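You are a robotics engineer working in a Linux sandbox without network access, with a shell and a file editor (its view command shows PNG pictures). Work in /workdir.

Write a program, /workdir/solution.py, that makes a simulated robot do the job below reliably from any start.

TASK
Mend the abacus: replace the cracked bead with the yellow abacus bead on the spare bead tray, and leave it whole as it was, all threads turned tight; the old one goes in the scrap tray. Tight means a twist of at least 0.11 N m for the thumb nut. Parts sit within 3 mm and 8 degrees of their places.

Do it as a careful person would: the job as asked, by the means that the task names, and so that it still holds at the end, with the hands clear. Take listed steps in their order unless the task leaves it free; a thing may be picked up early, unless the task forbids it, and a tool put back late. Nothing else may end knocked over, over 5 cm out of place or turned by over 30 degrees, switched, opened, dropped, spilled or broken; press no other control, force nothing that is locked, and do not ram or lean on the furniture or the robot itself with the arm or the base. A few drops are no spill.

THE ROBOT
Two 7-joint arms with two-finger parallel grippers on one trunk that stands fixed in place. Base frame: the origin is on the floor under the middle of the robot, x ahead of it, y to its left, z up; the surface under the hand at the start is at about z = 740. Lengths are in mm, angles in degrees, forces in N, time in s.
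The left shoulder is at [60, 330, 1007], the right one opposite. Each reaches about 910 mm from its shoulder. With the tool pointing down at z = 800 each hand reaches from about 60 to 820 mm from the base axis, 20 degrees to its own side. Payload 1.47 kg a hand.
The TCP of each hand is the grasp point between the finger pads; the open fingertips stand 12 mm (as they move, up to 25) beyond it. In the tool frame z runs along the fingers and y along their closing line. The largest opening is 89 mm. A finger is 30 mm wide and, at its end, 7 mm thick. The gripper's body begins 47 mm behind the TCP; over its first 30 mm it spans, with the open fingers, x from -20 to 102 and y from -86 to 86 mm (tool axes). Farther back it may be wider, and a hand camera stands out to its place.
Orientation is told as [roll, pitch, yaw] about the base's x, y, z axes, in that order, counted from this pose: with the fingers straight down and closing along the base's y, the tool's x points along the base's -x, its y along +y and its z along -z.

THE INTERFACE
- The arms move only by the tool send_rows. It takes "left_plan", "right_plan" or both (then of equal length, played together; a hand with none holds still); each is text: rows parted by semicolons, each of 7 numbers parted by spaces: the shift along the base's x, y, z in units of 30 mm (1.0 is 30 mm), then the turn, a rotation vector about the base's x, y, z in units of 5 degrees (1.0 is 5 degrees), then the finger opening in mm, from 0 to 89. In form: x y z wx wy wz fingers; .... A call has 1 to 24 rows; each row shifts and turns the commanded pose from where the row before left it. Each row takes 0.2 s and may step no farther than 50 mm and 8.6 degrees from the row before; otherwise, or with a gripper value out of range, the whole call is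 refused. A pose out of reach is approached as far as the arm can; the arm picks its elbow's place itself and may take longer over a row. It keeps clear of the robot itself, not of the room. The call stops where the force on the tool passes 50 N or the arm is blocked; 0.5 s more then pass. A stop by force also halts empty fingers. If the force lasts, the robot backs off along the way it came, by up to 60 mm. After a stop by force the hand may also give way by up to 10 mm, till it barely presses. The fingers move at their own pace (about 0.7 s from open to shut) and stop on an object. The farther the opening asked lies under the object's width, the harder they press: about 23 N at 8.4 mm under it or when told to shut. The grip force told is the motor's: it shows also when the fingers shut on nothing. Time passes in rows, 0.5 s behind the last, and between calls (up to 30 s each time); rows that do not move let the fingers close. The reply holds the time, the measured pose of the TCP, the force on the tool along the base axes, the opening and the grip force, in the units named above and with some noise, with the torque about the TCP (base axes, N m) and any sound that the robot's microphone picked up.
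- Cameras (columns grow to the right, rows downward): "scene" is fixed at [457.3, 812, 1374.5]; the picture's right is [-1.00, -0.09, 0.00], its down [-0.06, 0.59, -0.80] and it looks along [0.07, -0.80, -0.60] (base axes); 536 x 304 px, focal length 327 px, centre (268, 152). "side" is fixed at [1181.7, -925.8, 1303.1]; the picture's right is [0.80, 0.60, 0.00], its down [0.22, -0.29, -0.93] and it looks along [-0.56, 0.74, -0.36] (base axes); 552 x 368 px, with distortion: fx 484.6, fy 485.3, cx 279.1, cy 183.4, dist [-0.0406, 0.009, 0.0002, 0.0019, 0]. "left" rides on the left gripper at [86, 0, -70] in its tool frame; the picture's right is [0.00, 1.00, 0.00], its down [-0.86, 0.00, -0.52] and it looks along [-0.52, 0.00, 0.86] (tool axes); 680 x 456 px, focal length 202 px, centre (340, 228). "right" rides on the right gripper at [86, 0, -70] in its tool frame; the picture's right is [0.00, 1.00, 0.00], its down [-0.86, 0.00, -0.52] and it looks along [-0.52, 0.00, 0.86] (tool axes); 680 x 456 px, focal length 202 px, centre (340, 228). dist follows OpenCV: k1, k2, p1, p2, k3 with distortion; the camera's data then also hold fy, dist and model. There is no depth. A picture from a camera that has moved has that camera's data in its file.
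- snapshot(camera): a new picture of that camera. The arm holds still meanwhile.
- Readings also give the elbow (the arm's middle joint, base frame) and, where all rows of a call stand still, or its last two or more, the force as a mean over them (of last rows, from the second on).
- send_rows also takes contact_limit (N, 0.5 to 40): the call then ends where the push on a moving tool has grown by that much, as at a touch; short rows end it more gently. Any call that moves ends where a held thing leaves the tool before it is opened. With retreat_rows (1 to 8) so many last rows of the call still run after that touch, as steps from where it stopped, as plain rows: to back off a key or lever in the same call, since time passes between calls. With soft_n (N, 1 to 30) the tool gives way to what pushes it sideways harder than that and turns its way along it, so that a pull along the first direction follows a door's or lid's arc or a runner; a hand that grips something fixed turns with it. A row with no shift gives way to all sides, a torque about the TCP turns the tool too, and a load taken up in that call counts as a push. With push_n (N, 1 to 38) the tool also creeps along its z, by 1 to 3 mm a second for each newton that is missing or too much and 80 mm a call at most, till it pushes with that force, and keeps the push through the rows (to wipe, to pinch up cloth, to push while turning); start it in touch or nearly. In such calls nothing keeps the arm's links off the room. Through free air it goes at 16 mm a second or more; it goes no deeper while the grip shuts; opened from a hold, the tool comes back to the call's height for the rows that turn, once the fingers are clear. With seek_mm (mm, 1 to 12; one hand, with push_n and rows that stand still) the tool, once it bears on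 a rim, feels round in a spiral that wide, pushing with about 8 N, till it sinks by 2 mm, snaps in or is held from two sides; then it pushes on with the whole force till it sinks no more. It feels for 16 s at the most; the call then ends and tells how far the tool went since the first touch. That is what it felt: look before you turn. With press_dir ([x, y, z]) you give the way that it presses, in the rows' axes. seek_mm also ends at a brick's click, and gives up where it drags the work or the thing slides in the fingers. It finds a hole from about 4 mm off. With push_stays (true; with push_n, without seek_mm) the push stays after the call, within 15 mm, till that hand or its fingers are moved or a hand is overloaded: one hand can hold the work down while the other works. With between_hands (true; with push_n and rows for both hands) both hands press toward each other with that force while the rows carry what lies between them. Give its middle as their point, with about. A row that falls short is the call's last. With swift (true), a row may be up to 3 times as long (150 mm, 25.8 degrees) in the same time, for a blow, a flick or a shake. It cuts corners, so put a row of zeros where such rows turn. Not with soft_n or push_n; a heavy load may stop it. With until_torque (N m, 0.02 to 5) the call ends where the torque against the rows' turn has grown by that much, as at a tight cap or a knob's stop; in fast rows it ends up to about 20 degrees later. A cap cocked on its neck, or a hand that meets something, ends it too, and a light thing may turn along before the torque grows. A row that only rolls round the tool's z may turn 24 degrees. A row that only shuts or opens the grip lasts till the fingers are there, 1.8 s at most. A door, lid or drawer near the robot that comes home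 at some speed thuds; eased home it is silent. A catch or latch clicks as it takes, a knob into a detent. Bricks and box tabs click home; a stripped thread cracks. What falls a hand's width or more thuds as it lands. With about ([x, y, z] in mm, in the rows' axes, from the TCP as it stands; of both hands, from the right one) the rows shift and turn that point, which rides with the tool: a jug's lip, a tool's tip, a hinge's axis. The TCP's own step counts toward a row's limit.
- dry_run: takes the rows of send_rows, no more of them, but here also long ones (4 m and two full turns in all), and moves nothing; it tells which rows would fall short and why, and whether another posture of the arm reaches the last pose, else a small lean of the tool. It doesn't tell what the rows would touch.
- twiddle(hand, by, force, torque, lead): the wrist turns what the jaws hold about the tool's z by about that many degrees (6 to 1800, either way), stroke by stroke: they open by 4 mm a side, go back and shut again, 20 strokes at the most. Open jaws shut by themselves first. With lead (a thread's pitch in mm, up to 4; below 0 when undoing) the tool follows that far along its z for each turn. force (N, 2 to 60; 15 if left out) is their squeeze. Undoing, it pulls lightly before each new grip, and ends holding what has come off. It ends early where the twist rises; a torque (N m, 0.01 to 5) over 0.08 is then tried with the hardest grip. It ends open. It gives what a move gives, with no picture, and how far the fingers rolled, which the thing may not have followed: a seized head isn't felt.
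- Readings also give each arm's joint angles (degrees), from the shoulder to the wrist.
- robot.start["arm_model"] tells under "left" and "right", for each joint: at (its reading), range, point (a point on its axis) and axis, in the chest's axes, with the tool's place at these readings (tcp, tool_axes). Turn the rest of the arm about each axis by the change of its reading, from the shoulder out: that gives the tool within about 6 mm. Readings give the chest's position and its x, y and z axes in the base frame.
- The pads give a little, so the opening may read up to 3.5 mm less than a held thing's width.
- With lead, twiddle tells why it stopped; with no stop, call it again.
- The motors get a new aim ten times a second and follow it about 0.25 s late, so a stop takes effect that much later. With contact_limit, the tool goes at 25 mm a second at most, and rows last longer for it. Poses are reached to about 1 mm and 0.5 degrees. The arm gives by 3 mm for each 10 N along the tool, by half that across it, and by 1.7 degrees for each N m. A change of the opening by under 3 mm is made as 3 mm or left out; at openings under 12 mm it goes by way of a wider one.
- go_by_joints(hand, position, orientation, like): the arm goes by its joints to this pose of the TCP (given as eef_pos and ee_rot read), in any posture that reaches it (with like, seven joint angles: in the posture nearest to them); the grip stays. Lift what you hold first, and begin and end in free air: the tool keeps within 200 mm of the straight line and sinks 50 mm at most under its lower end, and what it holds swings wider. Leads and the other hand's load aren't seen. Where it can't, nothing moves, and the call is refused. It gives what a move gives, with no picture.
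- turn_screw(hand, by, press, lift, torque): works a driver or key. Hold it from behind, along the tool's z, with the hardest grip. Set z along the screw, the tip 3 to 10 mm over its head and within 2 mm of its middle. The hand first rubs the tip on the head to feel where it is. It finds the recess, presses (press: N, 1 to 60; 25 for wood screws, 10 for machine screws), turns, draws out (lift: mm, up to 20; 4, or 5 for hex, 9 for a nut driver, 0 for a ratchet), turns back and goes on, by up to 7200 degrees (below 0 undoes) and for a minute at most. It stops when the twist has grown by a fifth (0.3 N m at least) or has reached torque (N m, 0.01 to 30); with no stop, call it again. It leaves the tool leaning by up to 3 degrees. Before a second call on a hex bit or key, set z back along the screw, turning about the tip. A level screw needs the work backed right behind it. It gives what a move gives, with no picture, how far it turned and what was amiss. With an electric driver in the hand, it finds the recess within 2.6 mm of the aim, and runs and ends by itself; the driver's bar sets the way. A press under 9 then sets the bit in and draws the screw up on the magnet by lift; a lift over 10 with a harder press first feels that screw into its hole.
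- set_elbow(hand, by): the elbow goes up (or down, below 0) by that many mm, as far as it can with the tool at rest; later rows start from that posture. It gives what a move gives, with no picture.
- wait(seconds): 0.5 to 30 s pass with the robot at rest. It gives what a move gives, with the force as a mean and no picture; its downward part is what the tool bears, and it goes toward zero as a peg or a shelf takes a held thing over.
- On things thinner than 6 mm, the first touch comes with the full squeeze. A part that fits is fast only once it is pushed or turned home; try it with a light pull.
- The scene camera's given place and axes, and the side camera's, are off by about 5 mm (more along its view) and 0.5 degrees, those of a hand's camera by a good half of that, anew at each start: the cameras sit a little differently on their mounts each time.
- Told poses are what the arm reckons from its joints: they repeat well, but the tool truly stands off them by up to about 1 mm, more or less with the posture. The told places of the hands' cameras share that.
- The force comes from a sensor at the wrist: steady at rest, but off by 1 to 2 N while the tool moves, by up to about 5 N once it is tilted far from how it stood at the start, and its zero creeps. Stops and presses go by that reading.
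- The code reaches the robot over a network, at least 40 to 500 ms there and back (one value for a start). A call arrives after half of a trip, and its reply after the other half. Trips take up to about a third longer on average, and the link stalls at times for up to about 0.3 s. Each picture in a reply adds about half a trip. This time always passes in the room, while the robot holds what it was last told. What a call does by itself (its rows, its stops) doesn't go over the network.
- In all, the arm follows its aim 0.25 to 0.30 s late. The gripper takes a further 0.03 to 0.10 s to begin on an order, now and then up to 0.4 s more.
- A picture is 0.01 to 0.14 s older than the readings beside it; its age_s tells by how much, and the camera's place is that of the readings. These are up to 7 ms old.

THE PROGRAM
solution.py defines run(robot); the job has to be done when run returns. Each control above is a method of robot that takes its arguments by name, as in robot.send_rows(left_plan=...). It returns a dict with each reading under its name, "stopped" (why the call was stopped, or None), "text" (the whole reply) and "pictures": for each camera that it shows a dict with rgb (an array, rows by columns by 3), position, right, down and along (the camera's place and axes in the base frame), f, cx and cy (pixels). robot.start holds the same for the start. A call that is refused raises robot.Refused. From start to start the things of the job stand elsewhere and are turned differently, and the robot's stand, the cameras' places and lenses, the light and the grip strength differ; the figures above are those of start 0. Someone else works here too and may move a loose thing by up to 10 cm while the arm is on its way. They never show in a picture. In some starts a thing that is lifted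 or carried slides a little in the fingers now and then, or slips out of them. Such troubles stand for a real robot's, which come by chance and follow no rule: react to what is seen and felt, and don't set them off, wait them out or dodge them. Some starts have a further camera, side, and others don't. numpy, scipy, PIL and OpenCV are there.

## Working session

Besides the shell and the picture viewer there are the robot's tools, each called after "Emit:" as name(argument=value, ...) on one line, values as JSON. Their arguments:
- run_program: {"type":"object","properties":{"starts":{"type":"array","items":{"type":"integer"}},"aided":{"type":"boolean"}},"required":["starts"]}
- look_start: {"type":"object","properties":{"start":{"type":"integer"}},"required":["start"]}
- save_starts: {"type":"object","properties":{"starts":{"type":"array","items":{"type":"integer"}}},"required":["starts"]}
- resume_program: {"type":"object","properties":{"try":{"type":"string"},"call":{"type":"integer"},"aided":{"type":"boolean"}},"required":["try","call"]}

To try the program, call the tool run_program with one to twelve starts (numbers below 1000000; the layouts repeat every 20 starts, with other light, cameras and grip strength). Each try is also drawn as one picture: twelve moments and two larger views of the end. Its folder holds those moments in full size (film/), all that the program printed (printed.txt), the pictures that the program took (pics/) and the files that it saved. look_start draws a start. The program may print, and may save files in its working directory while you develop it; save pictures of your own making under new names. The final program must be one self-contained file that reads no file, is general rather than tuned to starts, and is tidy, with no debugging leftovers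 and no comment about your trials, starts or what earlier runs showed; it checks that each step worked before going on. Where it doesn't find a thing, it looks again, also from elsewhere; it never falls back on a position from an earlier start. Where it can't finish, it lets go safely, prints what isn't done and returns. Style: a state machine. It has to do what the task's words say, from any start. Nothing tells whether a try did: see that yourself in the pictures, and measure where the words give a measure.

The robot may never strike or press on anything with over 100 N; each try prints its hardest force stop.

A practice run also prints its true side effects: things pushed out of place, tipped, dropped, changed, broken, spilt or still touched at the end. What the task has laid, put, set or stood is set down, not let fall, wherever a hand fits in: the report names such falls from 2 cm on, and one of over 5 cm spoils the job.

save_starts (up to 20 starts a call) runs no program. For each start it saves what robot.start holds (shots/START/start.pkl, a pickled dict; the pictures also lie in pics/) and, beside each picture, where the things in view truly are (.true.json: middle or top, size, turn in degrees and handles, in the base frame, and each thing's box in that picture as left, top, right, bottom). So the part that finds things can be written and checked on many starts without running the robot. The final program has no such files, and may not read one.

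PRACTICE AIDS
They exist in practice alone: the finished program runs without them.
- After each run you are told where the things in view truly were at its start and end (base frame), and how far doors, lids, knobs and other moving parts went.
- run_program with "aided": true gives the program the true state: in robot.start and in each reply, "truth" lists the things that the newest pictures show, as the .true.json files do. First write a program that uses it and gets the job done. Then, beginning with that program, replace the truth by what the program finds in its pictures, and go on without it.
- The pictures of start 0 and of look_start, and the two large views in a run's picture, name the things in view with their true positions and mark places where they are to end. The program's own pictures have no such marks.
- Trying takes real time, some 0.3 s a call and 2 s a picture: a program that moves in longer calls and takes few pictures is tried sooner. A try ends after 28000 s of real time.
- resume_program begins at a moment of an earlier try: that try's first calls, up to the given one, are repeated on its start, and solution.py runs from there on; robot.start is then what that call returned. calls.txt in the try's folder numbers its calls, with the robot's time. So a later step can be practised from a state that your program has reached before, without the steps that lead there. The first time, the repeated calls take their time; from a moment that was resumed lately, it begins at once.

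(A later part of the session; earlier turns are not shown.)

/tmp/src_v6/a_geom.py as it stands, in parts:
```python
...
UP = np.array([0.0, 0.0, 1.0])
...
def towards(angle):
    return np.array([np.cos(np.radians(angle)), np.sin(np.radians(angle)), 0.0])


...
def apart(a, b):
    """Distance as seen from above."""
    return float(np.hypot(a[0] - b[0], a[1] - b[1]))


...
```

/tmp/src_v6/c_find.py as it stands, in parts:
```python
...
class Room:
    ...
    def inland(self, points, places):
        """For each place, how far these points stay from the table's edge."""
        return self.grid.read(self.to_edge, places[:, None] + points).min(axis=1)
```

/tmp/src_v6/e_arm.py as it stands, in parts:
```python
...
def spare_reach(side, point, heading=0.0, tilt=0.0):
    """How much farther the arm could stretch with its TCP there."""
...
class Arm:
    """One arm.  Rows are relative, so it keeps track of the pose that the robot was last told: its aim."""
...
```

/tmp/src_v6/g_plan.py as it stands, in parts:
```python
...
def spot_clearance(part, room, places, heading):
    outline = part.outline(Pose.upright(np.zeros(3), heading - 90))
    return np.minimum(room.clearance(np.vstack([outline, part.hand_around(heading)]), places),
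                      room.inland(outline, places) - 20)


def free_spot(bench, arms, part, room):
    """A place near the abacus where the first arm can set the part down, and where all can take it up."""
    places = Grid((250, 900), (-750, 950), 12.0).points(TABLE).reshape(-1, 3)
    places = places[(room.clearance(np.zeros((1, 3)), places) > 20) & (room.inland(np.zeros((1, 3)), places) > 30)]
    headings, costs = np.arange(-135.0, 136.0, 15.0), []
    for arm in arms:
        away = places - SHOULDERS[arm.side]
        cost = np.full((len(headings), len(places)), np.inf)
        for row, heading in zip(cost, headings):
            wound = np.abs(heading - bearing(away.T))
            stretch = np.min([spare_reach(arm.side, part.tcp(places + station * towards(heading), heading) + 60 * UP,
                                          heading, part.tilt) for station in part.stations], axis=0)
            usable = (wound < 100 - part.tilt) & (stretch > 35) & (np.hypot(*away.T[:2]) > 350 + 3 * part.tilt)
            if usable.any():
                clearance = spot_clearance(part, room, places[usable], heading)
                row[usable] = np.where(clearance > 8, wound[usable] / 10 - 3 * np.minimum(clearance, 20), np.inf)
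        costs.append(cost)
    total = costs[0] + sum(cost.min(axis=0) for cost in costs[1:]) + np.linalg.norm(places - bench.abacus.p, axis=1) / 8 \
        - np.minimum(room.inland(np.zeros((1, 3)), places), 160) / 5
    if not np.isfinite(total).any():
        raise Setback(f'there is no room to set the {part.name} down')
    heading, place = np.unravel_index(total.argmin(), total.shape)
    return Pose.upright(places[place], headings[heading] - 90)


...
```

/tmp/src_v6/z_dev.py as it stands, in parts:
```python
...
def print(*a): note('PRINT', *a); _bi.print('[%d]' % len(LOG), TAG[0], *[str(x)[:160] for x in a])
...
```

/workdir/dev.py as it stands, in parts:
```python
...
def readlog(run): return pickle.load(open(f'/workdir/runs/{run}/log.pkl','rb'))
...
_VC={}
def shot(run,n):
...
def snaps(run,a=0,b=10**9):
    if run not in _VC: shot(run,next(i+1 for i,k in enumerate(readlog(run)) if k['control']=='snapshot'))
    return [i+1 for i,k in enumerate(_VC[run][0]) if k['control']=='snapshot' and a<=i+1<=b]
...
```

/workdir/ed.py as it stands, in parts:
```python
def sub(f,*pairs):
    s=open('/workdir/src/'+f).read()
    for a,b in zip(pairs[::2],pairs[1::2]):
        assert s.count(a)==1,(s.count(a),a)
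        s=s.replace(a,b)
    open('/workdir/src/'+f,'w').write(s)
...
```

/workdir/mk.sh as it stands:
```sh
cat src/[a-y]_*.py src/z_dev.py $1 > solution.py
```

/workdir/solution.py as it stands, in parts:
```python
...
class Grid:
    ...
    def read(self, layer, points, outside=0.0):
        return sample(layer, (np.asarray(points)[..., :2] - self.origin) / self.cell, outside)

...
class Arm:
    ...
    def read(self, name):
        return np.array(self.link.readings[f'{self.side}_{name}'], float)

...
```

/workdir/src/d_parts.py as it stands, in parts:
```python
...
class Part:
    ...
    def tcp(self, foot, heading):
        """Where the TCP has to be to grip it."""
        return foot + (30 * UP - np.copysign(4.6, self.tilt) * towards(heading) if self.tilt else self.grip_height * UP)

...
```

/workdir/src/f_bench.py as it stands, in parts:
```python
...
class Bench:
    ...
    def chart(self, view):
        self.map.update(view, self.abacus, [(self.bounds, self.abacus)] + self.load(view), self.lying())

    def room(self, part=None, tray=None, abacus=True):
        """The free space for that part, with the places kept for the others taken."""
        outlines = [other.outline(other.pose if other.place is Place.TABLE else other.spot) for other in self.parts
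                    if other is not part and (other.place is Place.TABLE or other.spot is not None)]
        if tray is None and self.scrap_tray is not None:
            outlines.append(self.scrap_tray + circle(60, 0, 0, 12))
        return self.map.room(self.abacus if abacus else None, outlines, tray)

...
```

```bash
cd /workdir && rm -rf /tmp/src_v7 && cp -r src /tmp/src_v7 && cat > t32.py <<'E'
from dev import *
import dev,sys
class FA:
    facing=Arm.facing; unwound=Arm.unwound; reaches=Arm.reaches
    def __init__(s,side): s.side=side
runs=['027_start%d'%s for s in range(100,112)]+['012_start%d'%s for s in(53,54,55,58)]+['015_start%d'%s for s in (76,77,79)]+['017_start72']
for run in runs:
    try:
        L=readlog(run)
        ns=snaps(run,0,24); vb=[shot(run,n) for n in ns]; b=vb[-1][1]; m=vb[-1][0].mount
        for v,_ in vb:
            if v.tool is not None: v.mount=m; b.chart(v)
    except Exception as e: print(run,e); continue
    side='right' if int(run.split('start')[1])%20 in (13,15) else 'left'
    out=[]
    for part in (b.rail,b.beam,b.nut): part.spot=None
    for part in (b.rail,b.beam,b.nut):
        try:
            part.spot=s=free_spot(b,[FA(side)],part,b.room(part)); h=s.yaw+90
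            st=min(spare_reach(side,part.tcp(s.p+k*towards(h),h)+60*UP,h,part.tilt) for k in part.stations)
            out.append('%s (%d,%d) h%d reach %d clr %d inl %d d %d'%(part.name[:4],s.p[0],s.p[1],h,st,min(99,spot_clearance(part,b.room(part),s.p[None],h)[0]),b.room(part).inland(np.zeros((1,3)),s.p[None])[0],apart(s.p,b.abacus.p)))
        except Setback as e: out.append(str(e))
    print(run[4:],' | '.join(out),flush=True); dev._VC.clear()
E
sh mk.sh x0.py; head -20 dev.py; time python3 t32.py
```

```text
import pickle,glob,json,os,sys,time
import numpy as np, cv2
exec(compile(''.join(open(f).read() for f in sorted(glob.glob('/workdir/src/[a-y]_*.py'))),'all','exec'))
def toolpose(rd,h):
    return Pose(rd[h+'_eef_pos'],Rotation.from_euler('xyz',rd[h+'_ee_rot'],degrees=True).as_matrix()@np.diag([-1.,1,-1]))
def load(run,mount=np.zeros(6)):
    out=[]
    for s in pickle.load(open(f'/workdir/runs/{run}/shots.pkl','rb')):
        h=s['cam']; v=View(s['pic'],mount,toolpose(s['read'],h),s['read'][h+'_finger_gap']) if h in('left','right') else View(s['pic'])
        v.tag=s['tag']; v.read=s['read']; v.raw=s['pic']['rgb']; out.append(v)
    return out
def overlay(v,items,sc=3,pad=25,box=None,hand=False,text=''):
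    im=cv2.resize(np.ascontiguousarray(getattr(v,'raw',v.rgb.astype('u1'))),None,fx=sc,fy=sc,interpolation=cv2.INTER_CUBIC); P=[]
    for it in items:
        e=Edges(v,it[0],it[1],2,*it[2:]); ok=e.agreement() if len(e.points) else []
        for p,o in zip(e.pixels,ok):
            cv2.circle(im,tuple(int(round(a)) for a in (p+.5)*sc-.5),1,(0,255,0) if o else (255,0,255),-1)
        P.append(e.pixels)
    if hand:
        for s in v.hand:
start100 top  (658,210) h-15 reach 39 clr 21 inl 224 d 223 | beam (514,54) h255 reach 188 clr 18 inl 80 d 135 | thum (718,282) h44 reach 60 clr 20 inl 274 d 306
start101 top  (682,174) h-75 reach 42 clr 22 inl 200 d 185 | beam (634,522) h15 reach 115 clr 20 inl 152 d 509 | thum (742,258) h0 reach 35 clr 22 inl 249 d 288
start102 top  (598,342) h0 reach 110 clr 27 inl 164 d 438 | beam (694,90) h15 reach 43 clr 11 inl 260 d 223 | thum (502,42) h44 reach 191 clr 22 inl 68 d 153
start103 top  (574,90) h-90 reach 119 clr 26 inl 140 d 146 | beam (598,522) h15 reach 149 clr 24 inl 164 d 441 | thum (598,-66) h-60 reach 52 clr 21 inl 164 d 204
start104 top  (490,-42) h-29 reach 81 clr 22 inl 156 d 227 | beam (610,-6) h-15 reach 76 clr 14 inl 276 d 193 | thum (694,246) h-15 reach 81 clr 21 inl 234 d 161
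start105 top  (634,522) h30 reach 45 clr 24 inl 148 d 468 | beam (730,246) h30 reach 46 clr 17 inl 244 d 209 | thum (634,282) h0 reach 143 clr 17 inl 148 d 228
start106 top  (598,570) h30 reach 60 clr 20 inl 164 d 384 | beam (514,18) h-90 reach 169 clr 26 inl 80 d 215 | thum (658,6) h-75 reach 40 clr 22 inl 224 d 182
start107 top  (622,126) h0 reach 55 clr 22 inl 236 d 195 | beam (550,426) h15 reach 220 clr 20 inl 164 d 479 | thum (478,-210) h-75 reach 37 clr 25 inl 92 d 170
start108 top  (658,270) h15 reach 52 clr 20 inl 272 d 245 | beam (490,174) h255 reach 261 clr 15 inl 104 d 157 | thum (682,198) h75 reach 84 clr 13 inl 296 d 191
start109 top  (418,102) h-75 reach 239 clr 22 inl 84 d 139 | beam (682,306) h-15 reach 98 clr 22 inl 234 d 199 | thum (562,-54) h-29 reach 88 clr 21 inl 228 d 217
start110 top  (550,210) h15 reach 151 clr 19 inl 216 d 225 | beam (634,54) h-45 reach 84 clr 10 inl 300 d 155 | thum (706,246) h0 reach 69 clr 24 inl 190 d 332
start111 top  (502,-90) h-45 reach 39 clr 20 inl 168 d 199 | beam (706,246) h0 reach 69 clr 20 inl 248 d 193 | thum (466,54) h-60 reach 228 clr 20 inl 132 d 143
start53 top  (646,-450) h30 reach 67 clr 19 inl 159 d 384 | beam (634,-558) h30 reach 103 clr 14 inl 96 d 492 | thum (718,-258) h15 reach 58 clr 20 inl 231 d 213
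start54 top  (502,-30) h-45 reach 79 clr 20 inl 216 d 139 | beam (526,78) h-45 reach 190 clr 20 inl 240 d 240 | thum (610,126) h-15 reach 133 clr 23 inl 283 d 327
start55 top  (622,-486) h30 reach 85 clr 24 inl 154 d 407 | beam (490,-90) h90 reach 227 clr 11 inl 68 d 137 | thum (670,-282) h30 reach 108 clr 19 inl 252 d 208
start58 top  (538,-18) h-60 reach 63 clr 22 inl 256 d 152 | beam (514,138) h-15 reach 226 clr 20 inl 232 d 282 | thum (418,78) h-45 reach 280 clr 20 inl 136 d 213
start76 top  (574,66) h-45 reach 74 clr 20 inl 240 d 152 | beam (562,198) h-15 reach 201 clr 22 inl 228 d 235 | thum (574,-102) h-15 reach 49 clr 21 inl 240 d 168
start77 top  (622,162) h44 reach 97 clr 17 inl 284 d 246 | beam (502,402) h15 reach 271 clr 24 inl 168 d 451 | thum (634,-42) h-29 reach 36 clr 21 inl 300 d 139
start79 top  (610,18) h-90 reach 50 clr 19 inl 228 d 151 | beam (610,198) h-15 reach 154 clr 23 inl 228 d 273 | thum (682,78) h0 reach 49 clr 20 inl 258 d 242
start72 top  (658,186) h15 reach 42 clr 21 inl 224 d 230 | beam (598,462) h0 reach 166 clr 20 inl 164 d 496 | thum (706,102) h44 reach 35 clr 16 inl 272 d 177
real	0m30.878s
user	0m46.799s
sys	0m0.682s
```

```bash
cd /workdir && cat > /tmp/e.py <<'E'
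from ed import *
sub('g_plan.py', """                row[usable] = np.where(clearance > 8, wound[usable] / 10 - 3 * np.minimum(clearance, 20), np.inf)
""", """                strain = wound[usable] / 10 + np.maximum(110 - stretch[usable], 0) / 5
                row[usable] = np.where(clearance > 8, strain - 3 * np.minimum(clearance, 20), np.inf)
""")
E
PYTHONPATH=. python3 /tmp/e.py && python3 t32.py
```

```text
start100 top  (646,222) h44 reach 81 clr 19 inl 212 d 234 | beam (502,42) h-90 reach 192 clr 16 inl 68 d 141 | thum (586,282) h-15 reach 191 clr 19 inl 152 d 297
start101 top  (682,186) h75 reach 76 clr 23 inl 200 d 195 | beam (634,522) h15 reach 115 clr 20 inl 152 d 509 | thum (622,258) h0 reach 153 clr 20 inl 140 d 245
start102 top  (598,342) h0 reach 110 clr 27 inl 164 d 438 | beam (598,438) h15 reach 171 clr 24 inl 164 d 534 | thum (622,90) h75 reach 109 clr 24 inl 188 d 192
start103 top  (574,90) h-90 reach 119 clr 26 inl 140 d 146 | beam (598,522) h15 reach 149 clr 24 inl 164 d 441 | thum (598,246) h60 reach 175 clr 21 inl 164 d 191
start104 top  (490,-42) h-29 reach 81 clr 22 inl 156 d 227 | beam (490,510) h30 reach 253 clr 24 inl 156 d 337 | thum (634,54) h-15 reach 83 clr 20 inl 300 d 150
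start105 top  (598,486) h60 reach 106 clr 24 inl 112 d 434 | beam (730,246) h30 reach 46 clr 17 inl 244 d 209 | thum (634,282) h0 reach 143 clr 17 inl 148 d 228
start106 top  (586,558) h15 reach 76 clr 21 inl 152 d 374 | beam (514,18) h-90 reach 169 clr 26 inl 80 d 215 | thum (658,6) h-75 reach 40 clr 22 inl 224 d 182
start107 top  (586,114) h30 reach 105 clr 19 inl 200 d 172 | beam (550,426) h15 reach 220 clr 20 inl 164 d 479 | thum (526,186) h30 reach 231 clr 21 inl 140 d 240
start108 top  (646,270) h30 reach 72 clr 20 inl 260 d 241 | beam (490,174) h255 reach 261 clr 15 inl 104 d 157 | thum (634,486) h30 reach 125 clr 21 inl 248 d 450
start109 top  (418,102) h-75 reach 239 clr 22 inl 84 d 139 | beam (682,306) h-15 reach 98 clr 22 inl 234 d 199 | thum (562,-30) h-75 reach 102 clr 21 inl 228 d 193
start110 top  (550,210) h15 reach 151 clr 19 inl 216 d 225 | beam (634,54) h-45 reach 84 clr 10 inl 300 d 155 | thum (586,318) h0 reach 193 clr 24 inl 252 d 338
start111 top  (478,-18) h-75 reach 116 clr 22 inl 144 d 161 | beam (574,282) h0 reach 203 clr 18 inl 240 d 204 | thum (454,138) h-60 reach 279 clr 21 inl 120 d 163
start53 top  (646,-450) h30 reach 67 clr 19 inl 159 d 384 | beam (634,-558) h30 reach 103 clr 14 inl 96 d 492 | thum (718,-258) h15 reach 58 clr 20 inl 231 d 213
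start54 top  (478,-6) h-45 reach 112 clr 19 inl 192 d 143 | beam (526,78) h-45 reach 190 clr 20 inl 240 d 240 | thum (610,126) h-15 reach 133 clr 23 inl 283 d 327
start55 top  (586,-498) h15 reach 106 clr 21 inl 156 d 421 | beam (490,-90) h90 reach 227 clr 11 inl 68 d 137 | thum (670,-282) h30 reach 108 clr 19 inl 252 d 208
start58 top  (502,30) h-45 reach 115 clr 26 inl 220 d 175 | beam (514,150) h-15 reach 231 clr 25 inl 232 d 293 | thum (586,-102) h-60 reach 40 clr 24 inl 304 d 150
start76 top  (550,102) h-60 reach 120 clr 21 inl 216 d 152 | beam (622,210) h-15 reach 145 clr 20 inl 253 d 280 | thum (634,114) h15 reach 107 clr 21 inl 269 d 227
start77 top  (622,162) h44 reach 97 clr 17 inl 284 d 246 | beam (502,402) h15 reach 271 clr 24 inl 168 d 451 | thum (634,-42) h-29 reach 36 clr 21 inl 300 d 139
start79 top  (586,138) h-45 reach 95 clr 20 inl 204 d 210 | beam (646,-18) h-29 reach 39 clr 21 inl 264 d 178 | thum (586,-90) h-15 reach 47 clr 21 inl 204 d 128
start72 top  (658,186) h15 reach 42 clr 21 inl 224 d 230 | beam (598,462) h0 reach 166 clr 20 inl 164 d 496 | thum (682,294) h0 reach 97 clr 20 inl 248 d 340
```

```bash
cd /workdir && sh mk.sh x0.py && rm -rf /tmp/src_v8 && cp -r src /tmp/src_v8 && python3 -c "import ast;ast.parse(open('solution.py').read())" && wc solution.py
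```

```text
 1993 10986 96380 solution.py
```

Emit:
run_program(starts=[112,113,114,115,116,117,118,119,120,121,122,123])

```text
start 112: the program ran to its end; ended at 950 s after 536 calls; force stops 0; side effects: none; picture: runs/028_start112/film.png
truly, at the start (base frame, mm): abacus base middle [593.0, -34.0, 830.0], turned -110.0 degrees; blue abacus bead middle [610.0, 13.0, 773.0], turned -110.0 degrees; blue abacus bead middle [610.0, 13.0, 791.0], turned -110.0 degrees; blue abacus bead middle [610.0, 13.0, 809.0], turned -110.0 degrees; blue abacus bead middle [610.0, 13.0, 827.0], turned -110.0 degrees; yellow abacus bead middle [593.0, -34.0, 773.0], turned -110.0 degrees; yellow abacus bead middle [593.0, -34.0, 791.0], turned -110.0 degrees; yellow abacus bead middle [593.0, -34.0, 809.0], turned -110.0 degrees; yellow abacus bead middle [575.0, 330.0, 753.0], turned -85.0 degrees; green abacus bead middle [576.0, -81.0, 773.0], turned -110.0 degrees; green abacus bead middle [576.0, -81.0, 791.0], turned -110.0 degrees; green abacus bead middle [576.0, -81.0, 809.0], turned -110.0 degrees; green abacus bead middle [576.0, -81.0, 827.0], turned -110.0 degrees; abacus beam middle [593.0, -34.0, 860.0], turned -110.0 degrees; red abacus bead middle [610.0, 13.0, 875.0], turned -110.0 degrees; red abacus bead middle [593.0, -34.0, 875.0], turned -110.0 degrees
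truly, at the end (base frame, mm): abacus base middle [592.0, -35.0, 830.0], turned -112.0 degrees; blue abacus bead middle [611.0, 11.0, 773.0], turned -112.0 degrees; blue abacus bead middle [611.0, 11.0, 791.0], turned -112.0 degrees; blue abacus bead middle [611.0, 12.0, 809.0], turned -112.0 degrees; blue abacus bead middle [611.0, 12.0, 827.0], turned -113.0 degrees; yellow abacus bead middle [592.0, -35.0, 773.0], turned -112.0 degrees; yellow abacus bead middle [592.0, -35.0, 791.0], turned -112.0 degrees; yellow abacus bead middle [592.0, -35.0, 809.0], turned -112.0 degrees; yellow abacus bead middle [592.0, -34.0, 827.0], turned -152.0 degrees; green abacus bead middle [574.0, -81.0, 773.0], turned -112.0 degrees; green abacus bead middle [574.0, -81.0, 791.0], turned -112.0 degrees; green abacus bead middle [574.0, -81.0, 809.0], turned -112.0 degrees; green abacus bead middle [574.0, -81.0, 827.0], turned -112.0 degrees; abacus beam middle [593.0, -35.0, 860.0], turned -112.0 degrees; red abacus bead middle [612.0, 11.0, 875.0], turned -112.0 degrees; red abacus bead middle [593.0, -34.0, 875.0], turned -113.0 degrees
[536] check:thumb nut The abacus is mended: the spare bead is on, the nut is tight and the cracked bead is in the scrap tray.
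calls 536 clock 950.0 wall 2711

start 113: the program ran to its end; ended at 213 s after 124 calls; force stops 0; side effects: abacus rail is still touched; picture: runs/028_start113/film.png
truly, at the start (base frame, mm): abacus base middle [627.0, -65.0, 830.0], turned -62.0 degrees; blue abacus bead middle [603.0, -21.0, 773.0], turned -62.0 degrees; blue abacus bead middle [603.0, -21.0, 791.0], turned -62.0 degrees; blue abacus bead middle [603.0, -21.0, 809.0], turned -62.0 degrees; blue abacus bead middle [603.0, -21.0, 827.0], turned -62.0 degrees; yellow abacus bead middle [627.0, -65.0, 773.0], turned -62.0 degrees; yellow abacus bead middle [627.0, -65.0, 791.0], turned -62.0 degrees; yellow abacus bead middle [627.0, -65.0, 809.0], turned -62.0 degrees; yellow abacus bead middle [701.0, 299.0, 753.0], turned -97.0 degrees; green abacus bead middle [650.0, -109.0, 773.0], turned -62.0 degrees; green abacus bead middle [650.0, -109.0, 791.0], turned -62.0 degrees; green abacus bead middle [650.0, -109.0, 809.0], turned -62.0 degrees; green abacus bead middle [650.0, -109.0, 827.0], turned -62.0 degrees; abacus beam middle [627.0, -65.0, 860.0], turned -62.0 degrees; red abacus bead middle [603.0, -21.0, 875.0], turned -62.0 degrees; red abacus bead middle [627.0, -65.0, 875.0], turned -62.0 degrees
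truly, at the end (base frame, mm): abacus base middle [626.0, -65.0, 830.0], turned -62.0 degrees; blue abacus bead middle [603.0, -21.0, 773.0], turned -62.0 degrees; blue abacus bead middle [603.0, -21.0, 791.0], turned -62.0 degrees; blue abacus bead middle [603.0, -21.0, 809.0], turned -62.0 degrees; blue abacus bead middle [603.0, -21.0, 827.0], turned -62.0 degrees; yellow abacus bead middle [626.0, -65.0, 773.0], turned -62.0 degrees; yellow abacus bead middle [626.0, -65.0, 791.0], turned -62.0 degrees; yellow abacus bead middle [626.0, -65.0, 809.0], turned -62.0 degrees; yellow abacus bead middle [701.0, 299.0, 753.0], turned -97.0 degrees; green abacus bead middle [650.0, -109.0, 773.0], turned -62.0 degrees; green abacus bead middle [650.0, -109.0, 791.0], turned -62.0 degrees; green abacus bead middle [650.0, -109.0, 809.0], turned -62.0 degrees; green abacus bead middle [650.0, -109.0, 827.0], turned -62.0 degrees; abacus beam middle [626.0, -65.0, 860.0], turned -62.0 degrees; red abacus bead middle [603.0, -21.0, 875.0], turned -62.0 degrees; red abacus bead middle [626.0, -65.0, 875.0], turned -62.0 degrees
[124] park:top rail park: there is no room to set the top rail down
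[124] park:top rail park: there is no room to set the top rail down
[124] park:top rail park: there is no room to set the top rail down
[124] park:top rail park: there is no room to set the top rail down
[124] park:top rail park: there is no room to set the top rail down
[124] park:top rail park: there is no room to set the top rail down
[124] park:top rail park: there is no room to set the top rail down
[124] park:top rail give_up: there is no room to set the top rail down
[124] recover:top rail Not done: the thumb nut is not in its place; the top rail is not in its place; the cracked bead is not in its place; the spare bead is not in its place; the nut is not ti
calls 124 clock 212.8 wall 639

start 114: the program ran to its end; ended at 693 s after 496 calls; force stops 0; side effects: none; picture: runs/028_start114/film.png
truly, at the start (base frame, mm): abacus base middle [405.0, -131.0, 830.0], turned -49.0 degrees; blue abacus bead middle [373.0, -93.0, 773.0], turned -49.0 degrees; blue abacus bead middle [373.0, -93.0, 791.0], turned -49.0 degrees; blue abacus bead middle [373.0, -93.0, 809.0], turned -49.0 degrees; blue abacus bead middle [373.0, -93.0, 827.0], turned -49.0 degrees; yellow abacus bead middle [405.0, -131.0, 773.0], turned -49.0 degrees; yellow abacus bead middle [405.0, -131.0, 791.0], turned -49.0 degrees; yellow abacus bead middle [405.0, -131.0, 809.0], turned -49.0 degrees; yellow abacus bead middle [497.0, 243.0, 753.0], turned -111.0 degrees; green abacus bead middle [438.0, -169.0, 773.0], turned -49.0 degrees; green abacus bead middle [438.0, -169.0, 791.0], turned -49.0 degrees; green abacus bead middle [438.0, -169.0, 809.0], turned -49.0 degrees; green abacus bead middle [438.0, -169.0, 827.0], turned -49.0 degrees; abacus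 beam middle [405.0, -131.0, 860.0], turned -49.0 degrees; red abacus bead middle [373.0, -93.0, 875.0], turned -49.0 degrees; red abacus bead middle [405.0, -131.0, 875.0], turned -49.0 degrees
truly, at the end (base frame, mm): abacus base middle [403.0, -131.0, 830.0], turned -51.0 degrees; blue abacus bead middle [371.0, -93.0, 773.0], turned -51.0 degrees; blue abacus bead middle [371.0, -93.0, 791.0], turned -51.0 degrees; blue abacus bead middle [371.0, -93.0, 809.0], turned -51.0 degrees; blue abacus bead middle [371.0, -92.0, 827.0], turned -50.0 degrees; yellow abacus bead middle [403.0, -131.0, 773.0], turned -51.0 degrees; yellow abacus bead middle [403.0, -131.0, 791.0], turned -51.0 degrees; yellow abacus bead middle [403.0, -131.0, 809.0], turned -51.0 degrees; yellow abacus bead middle [402.0, -131.0, 827.0], turned 121.0 degrees; green abacus bead middle [434.0, -170.0, 773.0], turned -51.0 degrees; green abacus bead middle [434.0, -170.0, 791.0], turned -51.0 degrees; green abacus bead middle [434.0, -170.0, 809.0], turned -51.0 degrees; green abacus bead middle [434.0, -170.0, 827.0], turned -50.0 degrees; abacus beam middle [403.0, -131.0, 860.0], turned -51.0 degrees; red abacus bead middle [371.0, -92.0, 875.0], turned -51.0 degrees; red abacus bead middle [403.0, -131.0, 875.0], turned -50.0 degrees
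[496] check:thumb nut The abacus is mended: the spare bead is on, the nut is tight and the cracked bead is in the scrap tray.
calls 496 clock 693.4 wall 2012

start 115: the program ran to its end; ended at 328 s after 219 calls; force stops 0; side effects: abacus beam is still touched; picture: runs/028_start115/film.png
truly, at the start (base frame, mm): abacus base middle [626.0, -78.0, 830.0], turned -104.0 degrees; blue abacus bead middle [638.0, -30.0, 773.0], turned -104.0 degrees; blue abacus bead middle [638.0, -30.0, 791.0], turned -104.0 degrees; blue abacus bead middle [638.0, -30.0, 809.0], turned -104.0 degrees; blue abacus bead middle [638.0, -30.0, 827.0], turned -104.0 degrees; yellow abacus bead middle [626.0, -78.0, 773.0], turned -104.0 degrees; yellow abacus bead middle [626.0, -78.0, 791.0], turned -104.0 degrees; yellow abacus bead middle [626.0, -78.0, 809.0], turned -104.0 degrees; yellow abacus bead middle [653.0, 146.0, 753.0], turned -95.0 degrees; green abacus bead middle [614.0, -127.0, 773.0], turned -104.0 degrees; green abacus bead middle [614.0, -127.0, 791.0], turned -104.0 degrees; green abacus bead middle [614.0, -127.0, 809.0], turned -104.0 degrees; green abacus bead middle [614.0, -127.0, 827.0], turned -104.0 degrees; abacus beam middle [626.0, -78.0, 860.0], turned -104.0 degrees; red abacus bead middle [638.0, -30.0, 875.0], turned -104.0 degrees; red abacus bead middle [626.0, -78.0, 875.0], turned -104.0 degrees
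truly, at the end (base frame, mm): abacus base middle [623.0, -77.0, 830.0], turned -102.0 degrees; blue abacus bead middle [633.0, -28.0, 773.0], turned -102.0 degrees; blue abacus bead middle [633.0, -28.0, 791.0], turned -102.0 degrees; blue abacus bead middle [633.0, -28.0, 809.0], turned -102.0 degrees; blue abacus bead middle [633.0, -28.0, 827.0], turned -102.0 degrees; yellow abacus bead middle [623.0, -77.0, 773.0], turned -102.0 degrees; yellow abacus bead middle [623.0, -77.0, 791.0], turned -102.0 degrees; yellow abacus bead middle [623.0, -77.0, 809.0], turned -102.0 degrees; yellow abacus bead middle [653.0, 146.0, 753.0], turned -95.0 degrees; green abacus bead middle [613.0, -126.0, 773.0], turned -102.0 degrees; green abacus bead middle [613.0, -126.0, 791.0], turned -102.0 degrees; green abacus bead middle [613.0, -126.0, 809.0], turned -102.0 degrees; green abacus bead middle [613.0, -126.0, 827.0], turned -102.0 degrees; abacus beam middle [577.0, -570.0, 966.0], turned 180.0 degrees; red abacus bead middle [668.0, -455.0, 761.0], turned -165.0 degrees; red abacus bead middle [624.0, -468.0, 761.0], turned -165.0 degrees
[219] park:beam park: there is no room to set the beam down
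[219] park:beam park: there is no room to set the beam down
[219] park:beam park: there is no room to set the beam down
[219] park:beam park: there is no room to set the beam down
[219] park:beam park: there is no room to set the beam down
[219] park:beam park: there is no room to set the beam down
[219] park:beam park: there is no room to set the beam down
[219] park:beam give_up: there is no room to set the beam down
[219] recover:beam Not done: the thumb nut is not in its place; the top rail is not in its place; the first red bead is not in its place; the second red bead is not in its place; the third 
calls 219 clock 328.3 wall 896

start 116: the program ran to its end; ended at 745 s after 515 calls; force stops 0; side effects: none; picture: runs/028_start116/film.png
truly, at the start (base frame, mm): abacus base middle [438.0, -2.0, 830.0], turned -69.0 degrees; blue abacus bead middle [420.0, 45.0, 773.0], turned -69.0 degrees; blue abacus bead middle [420.0, 45.0, 791.0], turned -69.0 degrees; blue abacus bead middle [420.0, 45.0, 809.0], turned -69.0 degrees; blue abacus bead middle [420.0, 45.0, 827.0], turned -69.0 degrees; yellow abacus bead middle [438.0, -2.0, 773.0], turned -69.0 degrees; yellow abacus bead middle [438.0, -2.0, 791.0], turned -69.0 degrees; yellow abacus bead middle [438.0, -2.0, 809.0], turned -69.0 degrees; yellow abacus bead middle [461.0, 339.0, 753.0], turned -105.0 degrees; green abacus bead middle [456.0, -48.0, 773.0], turned -69.0 degrees; green abacus bead middle [456.0, -48.0, 791.0], turned -69.0 degrees; green abacus bead middle [456.0, -48.0, 809.0], turned -69.0 degrees; green abacus bead middle [456.0, -48.0, 827.0], turned -69.0 degrees; abacus beam middle [438.0, -2.0, 860.0], turned -69.0 degrees; red abacus bead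 middle [420.0, 45.0, 875.0], turned -69.0 degrees; red abacus bead middle [438.0, -2.0, 875.0], turned -69.0 degrees
truly, at the end (base frame, mm): abacus base middle [437.0, -1.0, 830.0], turned -69.0 degrees; blue abacus bead middle [420.0, 46.0, 773.0], turned -70.0 degrees; blue abacus bead middle [420.0, 46.0, 791.0], turned -70.0 degrees; blue abacus bead middle [420.0, 46.0, 809.0], turned -70.0 degrees; blue abacus bead middle [419.0, 46.0, 827.0], turned -70.0 degrees; yellow abacus bead middle [437.0, -1.0, 773.0], turned -69.0 degrees; yellow abacus bead middle [437.0, -1.0, 791.0], turned -69.0 degrees; yellow abacus bead middle [437.0, -1.0, 809.0], turned -69.0 degrees; yellow abacus bead middle [437.0, -1.0, 827.0], turned -86.0 degrees; green abacus bead middle [455.0, -48.0, 773.0], turned -69.0 degrees; green abacus bead middle [455.0, -48.0, 791.0], turned -69.0 degrees; green abacus bead middle [455.0, -48.0, 809.0], turned -69.0 degrees; green abacus bead middle [455.0, -48.0, 827.0], turned -69.0 degrees; abacus beam middle [438.0, -1.0, 860.0], turned -69.0 degrees; red abacus bead middle [420.0, 46.0, 875.0], turned -70.0 degrees; red abacus bead middle [437.0, -1.0, 875.0], turned -70.0 degrees
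[429] pick_up:thumb nut pick_up: the thumb nut has moved
[515] check:thumb nut The abacus is mended: the spare bead is on, the nut is tight and the cracked bead is in the scrap tray.
calls 515 clock 745.3 wall 2064

start 117: the program ran to its end; ended at 856 s after 525 calls; force stops 0; side effects: none; picture: runs/028_start117/film.png
truly, at the start (base frame, mm): abacus base middle [495.0, -50.0, 830.0], turned -119.0 degrees; blue abacus bead middle [519.0, -6.0, 773.0], turned -119.0 degrees; blue abacus bead middle [519.0, -6.0, 791.0], turned -119.0 degrees; blue abacus bead middle [519.0, -6.0, 809.0], turned -119.0 degrees; blue abacus bead middle [519.0, -6.0, 827.0], turned -119.0 degrees; yellow abacus bead middle [495.0, -50.0, 773.0], turned -119.0 degrees; yellow abacus bead middle [495.0, -50.0, 791.0], turned -119.0 degrees; yellow abacus bead middle [495.0, -50.0, 809.0], turned -119.0 degrees; yellow abacus bead middle [523.0, 265.0, 753.0], turned -97.0 degrees; green abacus bead middle [470.0, -93.0, 773.0], turned -119.0 degrees; green abacus bead middle [470.0, -93.0, 791.0], turned -119.0 degrees; green abacus bead middle [470.0, -93.0, 809.0], turned -119.0 degrees; green abacus bead middle [470.0, -93.0, 827.0], turned -119.0 degrees; abacus beam middle [495.0, -50.0, 860.0], turned -119.0 degrees; red abacus bead middle [519.0, -6.0, 875.0], turned -119.0 degrees; red abacus bead middle [495.0, -50.0, 875.0], turned -119.0 degrees
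truly, at the end (base frame, mm): abacus base middle [493.0, -49.0, 830.0], turned -120.0 degrees; blue abacus bead middle [518.0, -6.0, 773.0], turned -120.0 degrees; blue abacus bead middle [518.0, -6.0, 791.0], turned -120.0 degrees; blue abacus bead middle [518.0, -6.0, 809.0], turned -120.0 degrees; blue abacus bead middle [519.0, -5.0, 827.0], turned -121.0 degrees; yellow abacus bead middle [493.0, -49.0, 773.0], turned -120.0 degrees; yellow abacus bead middle [493.0, -49.0, 791.0], turned -120.0 degrees; yellow abacus bead middle [493.0, -49.0, 809.0], turned -120.0 degrees; yellow abacus bead middle [493.0, -48.0, 827.0], turned -128.0 degrees; green abacus bead middle [468.0, -92.0, 773.0], turned -120.0 degrees; green abacus bead middle [468.0, -92.0, 791.0], turned -120.0 degrees; green abacus bead middle [468.0, -92.0, 809.0], turned -120.0 degrees; green abacus bead middle [468.0, -92.0, 827.0], turned -120.0 degrees; abacus beam middle [493.0, -48.0, 860.0], turned -120.0 degrees; red abacus bead middle [519.0, -5.0, 875.0], turned -120.0 degrees; red abacus bead middle [494.0, -48.0, 875.0], turned -120.0 degrees
[275] pick_up:beam pick_up: the beam has moved
[525] check:thumb nut The abacus is mended: the spare bead is on, the nut is tight and the cracked bead is in the scrap tray.
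calls 525 clock 856.3 wall 2482

start 118: the program ran to its end; ended at 811 s after 549 calls; force stops 0; side effects: none; picture: runs/028_start118/film.png
truly, at the start (base frame, mm): abacus base middle [439.0, -134.0, 830.0], turned -57.0 degrees; blue abacus bead middle [412.0, -92.0, 773.0], turned -57.0 degrees; blue abacus bead middle [412.0, -92.0, 791.0], turned -57.0 degrees; blue abacus bead middle [412.0, -92.0, 809.0], turned -57.0 degrees; blue abacus bead middle [412.0, -92.0, 827.0], turned -57.0 degrees; yellow abacus bead middle [439.0, -134.0, 773.0], turned -57.0 degrees; yellow abacus bead middle [439.0, -134.0, 791.0], turned -57.0 degrees; yellow abacus bead middle [439.0, -134.0, 809.0], turned -57.0 degrees; yellow abacus bead middle [444.0, 282.0, 753.0], turned -96.0 degrees; green abacus bead middle [466.0, -176.0, 773.0], turned -57.0 degrees; green abacus bead middle [466.0, -176.0, 791.0], turned -57.0 degrees; green abacus bead middle [466.0, -176.0, 809.0], turned -57.0 degrees; green abacus bead middle [466.0, -176.0, 827.0], turned -57.0 degrees; abacus beam middle [439.0, -134.0, 860.0], turned -57.0 degrees; red abacus bead middle [412.0, -92.0, 875.0], turned -57.0 degrees; red abacus bead middle [439.0, -134.0, 875.0], turned -57.0 degrees
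truly, at the end (base frame, mm): abacus base middle [441.0, -131.0, 830.0], turned -55.0 degrees; blue abacus bead middle [412.0, -90.0, 773.0], turned -55.0 degrees; blue abacus bead middle [412.0, -90.0, 791.0], turned -55.0 degrees; blue abacus bead middle [412.0, -90.0, 809.0], turned -55.0 degrees; blue abacus bead middle [412.0, -90.0, 827.0], turned -55.0 degrees; yellow abacus bead middle [441.0, -131.0, 773.0], turned -55.0 degrees; yellow abacus bead middle [441.0, -131.0, 791.0], turned -55.0 degrees; yellow abacus bead middle [441.0, -131.0, 809.0], turned -55.0 degrees; yellow abacus bead middle [441.0, -131.0, 827.0], turned -120.0 degrees; green abacus bead middle [470.0, -172.0, 773.0], turned -55.0 degrees; green abacus bead middle [470.0, -172.0, 791.0], turned -55.0 degrees; green abacus bead middle [470.0, -172.0, 809.0], turned -55.0 degrees; green abacus bead middle [470.0, -172.0, 827.0], turned -54.0 degrees; abacus beam middle [442.0, -131.0, 860.0], turned -55.0 degrees; red abacus bead middle [413.0, -90.0, 875.0], turned -55.0 degrees; red abacus bead middle [441.0, -131.0, 875.0], turned -55.0 degrees
[420] pick_up:top rail pick_up: the part slipped out of the fingers
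[549] check:thumb nut The abacus is mended: the spare bead is on, the nut is tight and the cracked bead is in the scrap tray.
calls 549 clock 811.0 wall 2286

start 119: the program ran to its end; ended at 746 s after 503 calls; force stops 0; side effects: none; picture: runs/028_start119/film.png
truly, at the start (base frame, mm): abacus base middle [469.0, -36.0, 830.0], turned -95.0 degrees; blue abacus bead middle [474.0, 13.0, 773.0], turned -95.0 degrees; blue abacus bead middle [474.0, 13.0, 791.0], turned -95.0 degrees; blue abacus bead middle [474.0, 13.0, 809.0], turned -95.0 degrees; blue abacus bead middle [474.0, 13.0, 827.0], turned -95.0 degrees; yellow abacus bead middle [469.0, -36.0, 773.0], turned -95.0 degrees; yellow abacus bead middle [469.0, -36.0, 791.0], turned -95.0 degrees; yellow abacus bead middle [469.0, -36.0, 809.0], turned -95.0 degrees; yellow abacus bead middle [555.0, 351.0, 753.0], turned -78.0 degrees; green abacus bead middle [464.0, -86.0, 773.0], turned -95.0 degrees; green abacus bead middle [464.0, -86.0, 791.0], turned -95.0 degrees; green abacus bead middle [464.0, -86.0, 809.0], turned -95.0 degrees; green abacus bead middle [464.0, -86.0, 827.0], turned -95.0 degrees; abacus beam middle [469.0, -36.0, 860.0], turned -95.0 degrees; red abacus bead middle [474.0, 13.0, 875.0], turned -95.0 degrees; red abacus bead middle [469.0, -36.0, 875.0], turned -95.0 degrees
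truly, at the end (base frame, mm): abacus base middle [467.0, -35.0, 830.0], turned -100.0 degrees; blue abacus bead middle [476.0, 14.0, 773.0], turned -100.0 degrees; blue abacus bead middle [476.0, 14.0, 791.0], turned -100.0 degrees; blue abacus bead middle [476.0, 14.0, 809.0], turned -100.0 degrees; blue abacus bead middle [476.0, 15.0, 827.0], turned -100.0 degrees; yellow abacus bead middle [468.0, -35.0, 773.0], turned -100.0 degrees; yellow abacus bead middle [468.0, -35.0, 791.0], turned -100.0 degrees; yellow abacus bead middle [468.0, -35.0, 809.0], turned -100.0 degrees; yellow abacus bead middle [468.0, -35.0, 827.0], turned -83.0 degrees; green abacus bead middle [459.0, -84.0, 773.0], turned -100.0 degrees; green abacus bead middle [459.0, -84.0, 791.0], turned -100.0 degrees; green abacus bead middle [459.0, -84.0, 809.0], turned -100.0 degrees; green abacus bead middle [459.0, -84.0, 827.0], turned -99.0 degrees; abacus beam middle [467.0, -35.0, 860.0], turned -100.0 degrees; red abacus bead middle [476.0, 14.0, 875.0], turned -100.0 degrees; red abacus bead middle [467.0, -35.0, 875.0], turned -100.0 degrees
[503] check:thumb nut The abacus is mended: the spare bead is on, the nut is tight and the cracked bead is in the scrap tray.
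calls 503 clock 745.9 wall 2197

start 120: the program ran to its end; ended at 1089 s after 538 calls; force stops 0; side effects: none; picture: runs/028_start120/film.png
truly, at the start (base frame, mm): abacus base middle [633.0, -12.0, 830.0], turned -112.0 degrees; blue abacus bead middle [652.0, 34.0, 773.0], turned -112.0 degrees; blue abacus bead middle [652.0, 34.0, 791.0], turned -112.0 degrees; blue abacus bead middle [652.0, 34.0, 809.0], turned -112.0 degrees; blue abacus bead middle [652.0, 34.0, 827.0], turned -112.0 degrees; yellow abacus bead middle [633.0, -12.0, 773.0], turned -112.0 degrees; yellow abacus bead middle [633.0, -12.0, 791.0], turned -112.0 degrees; yellow abacus bead middle [633.0, -12.0, 809.0], turned -112.0 degrees; yellow abacus bead middle [624.0, 404.0, 753.0], turned -104.0 degrees; green abacus bead middle [614.0, -58.0, 773.0], turned -112.0 degrees; green abacus bead middle [614.0, -58.0, 791.0], turned -112.0 degrees; green abacus bead middle [614.0, -58.0, 809.0], turned -112.0 degrees; green abacus bead middle [614.0, -58.0, 827.0], turned -112.0 degrees; abacus beam middle [633.0, -12.0, 860.0], turned -112.0 degrees; red abacus bead middle [652.0, 34.0, 875.0], turned -112.0 degrees; red abacus bead middle [633.0, -12.0, 875.0], turned -112.0 degrees
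truly, at the end (base frame, mm): abacus base middle [632.0, -11.0, 830.0], turned -113.0 degrees; blue abacus bead middle [652.0, 35.0, 773.0], turned -114.0 degrees; blue abacus bead middle [652.0, 35.0, 791.0], turned -114.0 degrees; blue abacus bead middle [652.0, 35.0, 809.0], turned -114.0 degrees; blue abacus bead middle [652.0, 35.0, 827.0], turned -114.0 degrees; yellow abacus bead middle [632.0, -11.0, 773.0], turned -113.0 degrees; yellow abacus bead middle [632.0, -11.0, 791.0], turned -113.0 degrees; yellow abacus bead middle [632.0, -11.0, 809.0], turned -113.0 degrees; yellow abacus bead middle [632.0, -11.0, 827.0], turned -141.0 degrees; green abacus bead middle [612.0, -57.0, 773.0], turned -113.0 degrees; green abacus bead middle [612.0, -57.0, 791.0], turned -113.0 degrees; green abacus bead middle [612.0, -57.0, 809.0], turned -113.0 degrees; green abacus bead middle [612.0, -57.0, 827.0], turned -112.0 degrees; abacus beam middle [631.0, -11.0, 860.0], turned -113.0 degrees; red abacus bead middle [651.0, 35.0, 875.0], turned -113.0 degrees; red abacus bead middle [632.0, -11.0, 875.0], turned -113.0 degrees
[273] pick_up:beam pick_up: the part slipped out of the fingers
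[413] pick_up:top rail pick_up: the part slipped out of the fingers
[538] check:thumb nut The abacus is mended: the spare bead is on, the nut is tight and the cracked bead is in the scrap tray.
calls 538 clock 1088.7 wall 2878

start 121: the program ran to its end; ended at 916 s after 533 calls; force stops 0; side effects: none; picture: runs/028_start121/film.png
truly, at the start (base frame, mm): abacus base middle [586.0, 15.0, 830.0], turned -63.0 degrees; blue abacus bead middle [563.0, 59.0, 773.0], turned -63.0 degrees; blue abacus bead middle [563.0, 59.0, 791.0], turned -63.0 degrees; blue abacus bead middle [563.0, 59.0, 809.0], turned -63.0 degrees; blue abacus bead middle [563.0, 59.0, 827.0], turned -63.0 degrees; yellow abacus bead middle [586.0, 15.0, 773.0], turned -63.0 degrees; yellow abacus bead middle [586.0, 15.0, 791.0], turned -63.0 degrees; yellow abacus bead middle [586.0, 15.0, 809.0], turned -63.0 degrees; yellow abacus bead middle [644.0, 393.0, 753.0], turned -80.0 degrees; green abacus bead middle [609.0, -30.0, 773.0], turned -63.0 degrees; green abacus bead middle [609.0, -30.0, 791.0], turned -63.0 degrees; green abacus bead middle [609.0, -30.0, 809.0], turned -63.0 degrees; green abacus bead middle [609.0, -30.0, 827.0], turned -63.0 degrees; abacus beam middle [586.0, 15.0, 860.0], turned -63.0 degrees; red abacus bead middle [563.0, 59.0, 875.0], turned -63.0 degrees; red abacus bead middle [586.0, 15.0, 875.0], turned -63.0 degrees
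truly, at the end (base frame, mm): abacus base middle [584.0, 17.0, 830.0], turned -64.0 degrees; blue abacus bead middle [562.0, 62.0, 773.0], turned -64.0 degrees; blue abacus bead middle [562.0, 62.0, 791.0], turned -64.0 degrees; blue abacus bead middle [562.0, 62.0, 809.0], turned -64.0 degrees; blue abacus bead middle [561.0, 62.0, 827.0], turned -64.0 degrees; yellow abacus bead middle [584.0, 17.0, 773.0], turned -64.0 degrees; yellow abacus bead middle [584.0, 17.0, 791.0], turned -64.0 degrees; yellow abacus bead middle [584.0, 17.0, 809.0], turned -64.0 degrees; yellow abacus bead middle [584.0, 17.0, 827.0], turned -48.0 degrees; green abacus bead middle [606.0, -28.0, 773.0], turned -64.0 degrees; green abacus bead middle [606.0, -28.0, 791.0], turned -64.0 degrees; green abacus bead middle [606.0, -28.0, 809.0], turned -64.0 degrees; green abacus bead middle [606.0, -28.0, 827.0], turned -64.0 degrees; abacus beam middle [584.0, 17.0, 860.0], turned -64.0 degrees; red abacus bead middle [561.0, 62.0, 875.0], turned -64.0 degrees; red abacus bead middle [584.0, 17.0, 875.0], turned -64.0 degrees
[533] check:thumb nut The abacus is mended: the spare bead is on, the nut is tight and the cracked bead is in the scrap tray.
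calls 533 clock 916.1 wall 2459

start 122: the program ran to its end; ended at 892 s after 537 calls; force stops 0; side effects: none; picture: runs/028_start122/film.png
truly, at the start (base frame, mm): abacus base middle [570.0, -96.0, 830.0], turned -130.0 degrees; blue abacus bead middle [602.0, -58.0, 773.0], turned -130.0 degrees; blue abacus bead middle [602.0, -58.0, 791.0], turned -130.0 degrees; blue abacus bead middle [602.0, -58.0, 809.0], turned -130.0 degrees; blue abacus bead middle [602.0, -58.0, 827.0], turned -130.0 degrees; yellow abacus bead middle [570.0, -96.0, 773.0], turned -130.0 degrees; yellow abacus bead middle [570.0, -96.0, 791.0], turned -130.0 degrees; yellow abacus bead middle [570.0, -96.0, 809.0], turned -130.0 degrees; yellow abacus bead middle [617.0, 203.0, 753.0], turned -98.0 degrees; green abacus bead middle [537.0, -134.0, 773.0], turned -130.0 degrees; green abacus bead middle [537.0, -134.0, 791.0], turned -130.0 degrees; green abacus bead middle [537.0, -134.0, 809.0], turned -130.0 degrees; green abacus bead middle [537.0, -134.0, 827.0], turned -130.0 degrees; abacus beam middle [570.0, -96.0, 860.0], turned -130.0 degrees; red abacus bead middle [602.0, -58.0, 875.0], turned -130.0 degrees; red abacus bead middle [570.0, -96.0, 875.0], turned -130.0 degrees
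truly, at the end (base frame, mm): abacus base middle [570.0, -95.0, 830.0], turned -131.0 degrees; blue abacus bead middle [603.0, -57.0, 773.0], turned -131.0 degrees; blue abacus bead middle [603.0, -57.0, 791.0], turned -131.0 degrees; blue abacus bead middle [603.0, -57.0, 809.0], turned -131.0 degrees; blue abacus bead middle [603.0, -57.0, 827.0], turned -131.0 degrees; yellow abacus bead middle [570.0, -95.0, 773.0], turned -131.0 degrees; yellow abacus bead middle [570.0, -95.0, 791.0], turned -131.0 degrees; yellow abacus bead middle [570.0, -95.0, 809.0], turned -131.0 degrees; yellow abacus bead middle [570.0, -95.0, 827.0], turned 176.0 degrees; green abacus bead middle [538.0, -133.0, 773.0], turned -131.0 degrees; green abacus bead middle [538.0, -133.0, 791.0], turned -131.0 degrees; green abacus bead middle [538.0, -133.0, 809.0], turned -131.0 degrees; green abacus bead middle [538.0, -133.0, 827.0], turned -131.0 degrees; abacus beam middle [571.0, -95.0, 860.0], turned -131.0 degrees; red abacus bead middle [603.0, -58.0, 875.0], turned -130.0 degrees; red abacus bead middle [570.0, -96.0, 875.0], turned -130.0 degrees
[537] check:thumb nut The abacus is mended: the spare bead is on, the nut is tight and the cracked bead is in the scrap tray.
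calls 537 clock 891.6 wall 2501

start 123: the program ran to its end; ended at 740 s after 538 calls; force stops 0; side effects: none; picture: runs/028_start123/film.png
truly, at the start (base frame, mm): abacus base middle [720.0, 97.0, 830.0], turned -93.0 degrees; blue abacus bead middle [722.0, 147.0, 773.0], turned -93.0 degrees; blue abacus bead middle [722.0, 147.0, 791.0], turned -93.0 degrees; blue abacus bead middle [722.0, 147.0, 809.0], turned -93.0 degrees; blue abacus bead middle [722.0, 147.0, 827.0], turned -93.0 degrees; yellow abacus bead middle [720.0, 97.0, 773.0], turned -93.0 degrees; yellow abacus bead middle [720.0, 97.0, 791.0], turned -93.0 degrees; yellow abacus bead middle [720.0, 97.0, 809.0], turned -93.0 degrees; yellow abacus bead middle [594.0, 382.0, 753.0], turned -66.0 degrees; green abacus bead middle [717.0, 47.0, 773.0], turned -93.0 degrees; green abacus bead middle [717.0, 47.0, 791.0], turned -93.0 degrees; green abacus bead middle [717.0, 47.0, 809.0], turned -93.0 degrees; green abacus bead middle [717.0, 47.0, 827.0], turned -93.0 degrees; abacus beam middle [720.0, 97.0, 860.0], turned -93.0 degrees; red abacus bead middle [722.0, 147.0, 875.0], turned -93.0 degrees; red abacus bead middle [720.0, 97.0, 875.0], turned -93.0 degrees
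truly, at the end (base frame, mm): abacus base middle [720.0, 97.0, 830.0], turned -94.0 degrees; blue abacus bead middle [724.0, 147.0, 773.0], turned -94.0 degrees; blue abacus bead middle [724.0, 147.0, 791.0], turned -94.0 degrees; blue abacus bead middle [724.0, 147.0, 809.0], turned -95.0 degrees; blue abacus bead middle [724.0, 146.0, 827.0], turned -91.0 degrees; yellow abacus bead middle [720.0, 97.0, 773.0], turned -95.0 degrees; yellow abacus bead middle [720.0, 97.0, 791.0], turned -95.0 degrees; yellow abacus bead middle [720.0, 97.0, 809.0], turned -95.0 degrees; yellow abacus bead middle [720.0, 97.0, 827.0], turned -72.0 degrees; green abacus bead middle [716.0, 47.0, 773.0], turned -94.0 degrees; green abacus bead middle [716.0, 47.0, 791.0], turned -94.0 degrees; green abacus bead middle [716.0, 47.0, 809.0], turned -94.0 degrees; green abacus bead middle [716.0, 47.0, 827.0], turned -92.0 degrees; abacus beam middle [720.0, 97.0, 860.0], turned -94.0 degrees; red abacus bead middle [724.0, 147.0, 875.0], turned -95.0 degrees; red abacus bead middle [720.0, 97.0, 875.0], turned -95.0 degrees
[286] pick_up:beam pick_up: the beam has moved
[538] check:thumb nut The abacus is mended: the spare bead is on, the nut is tight and the cracked bead is in the scrap tray.
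calls 538 clock 739.7 wall 2168
```

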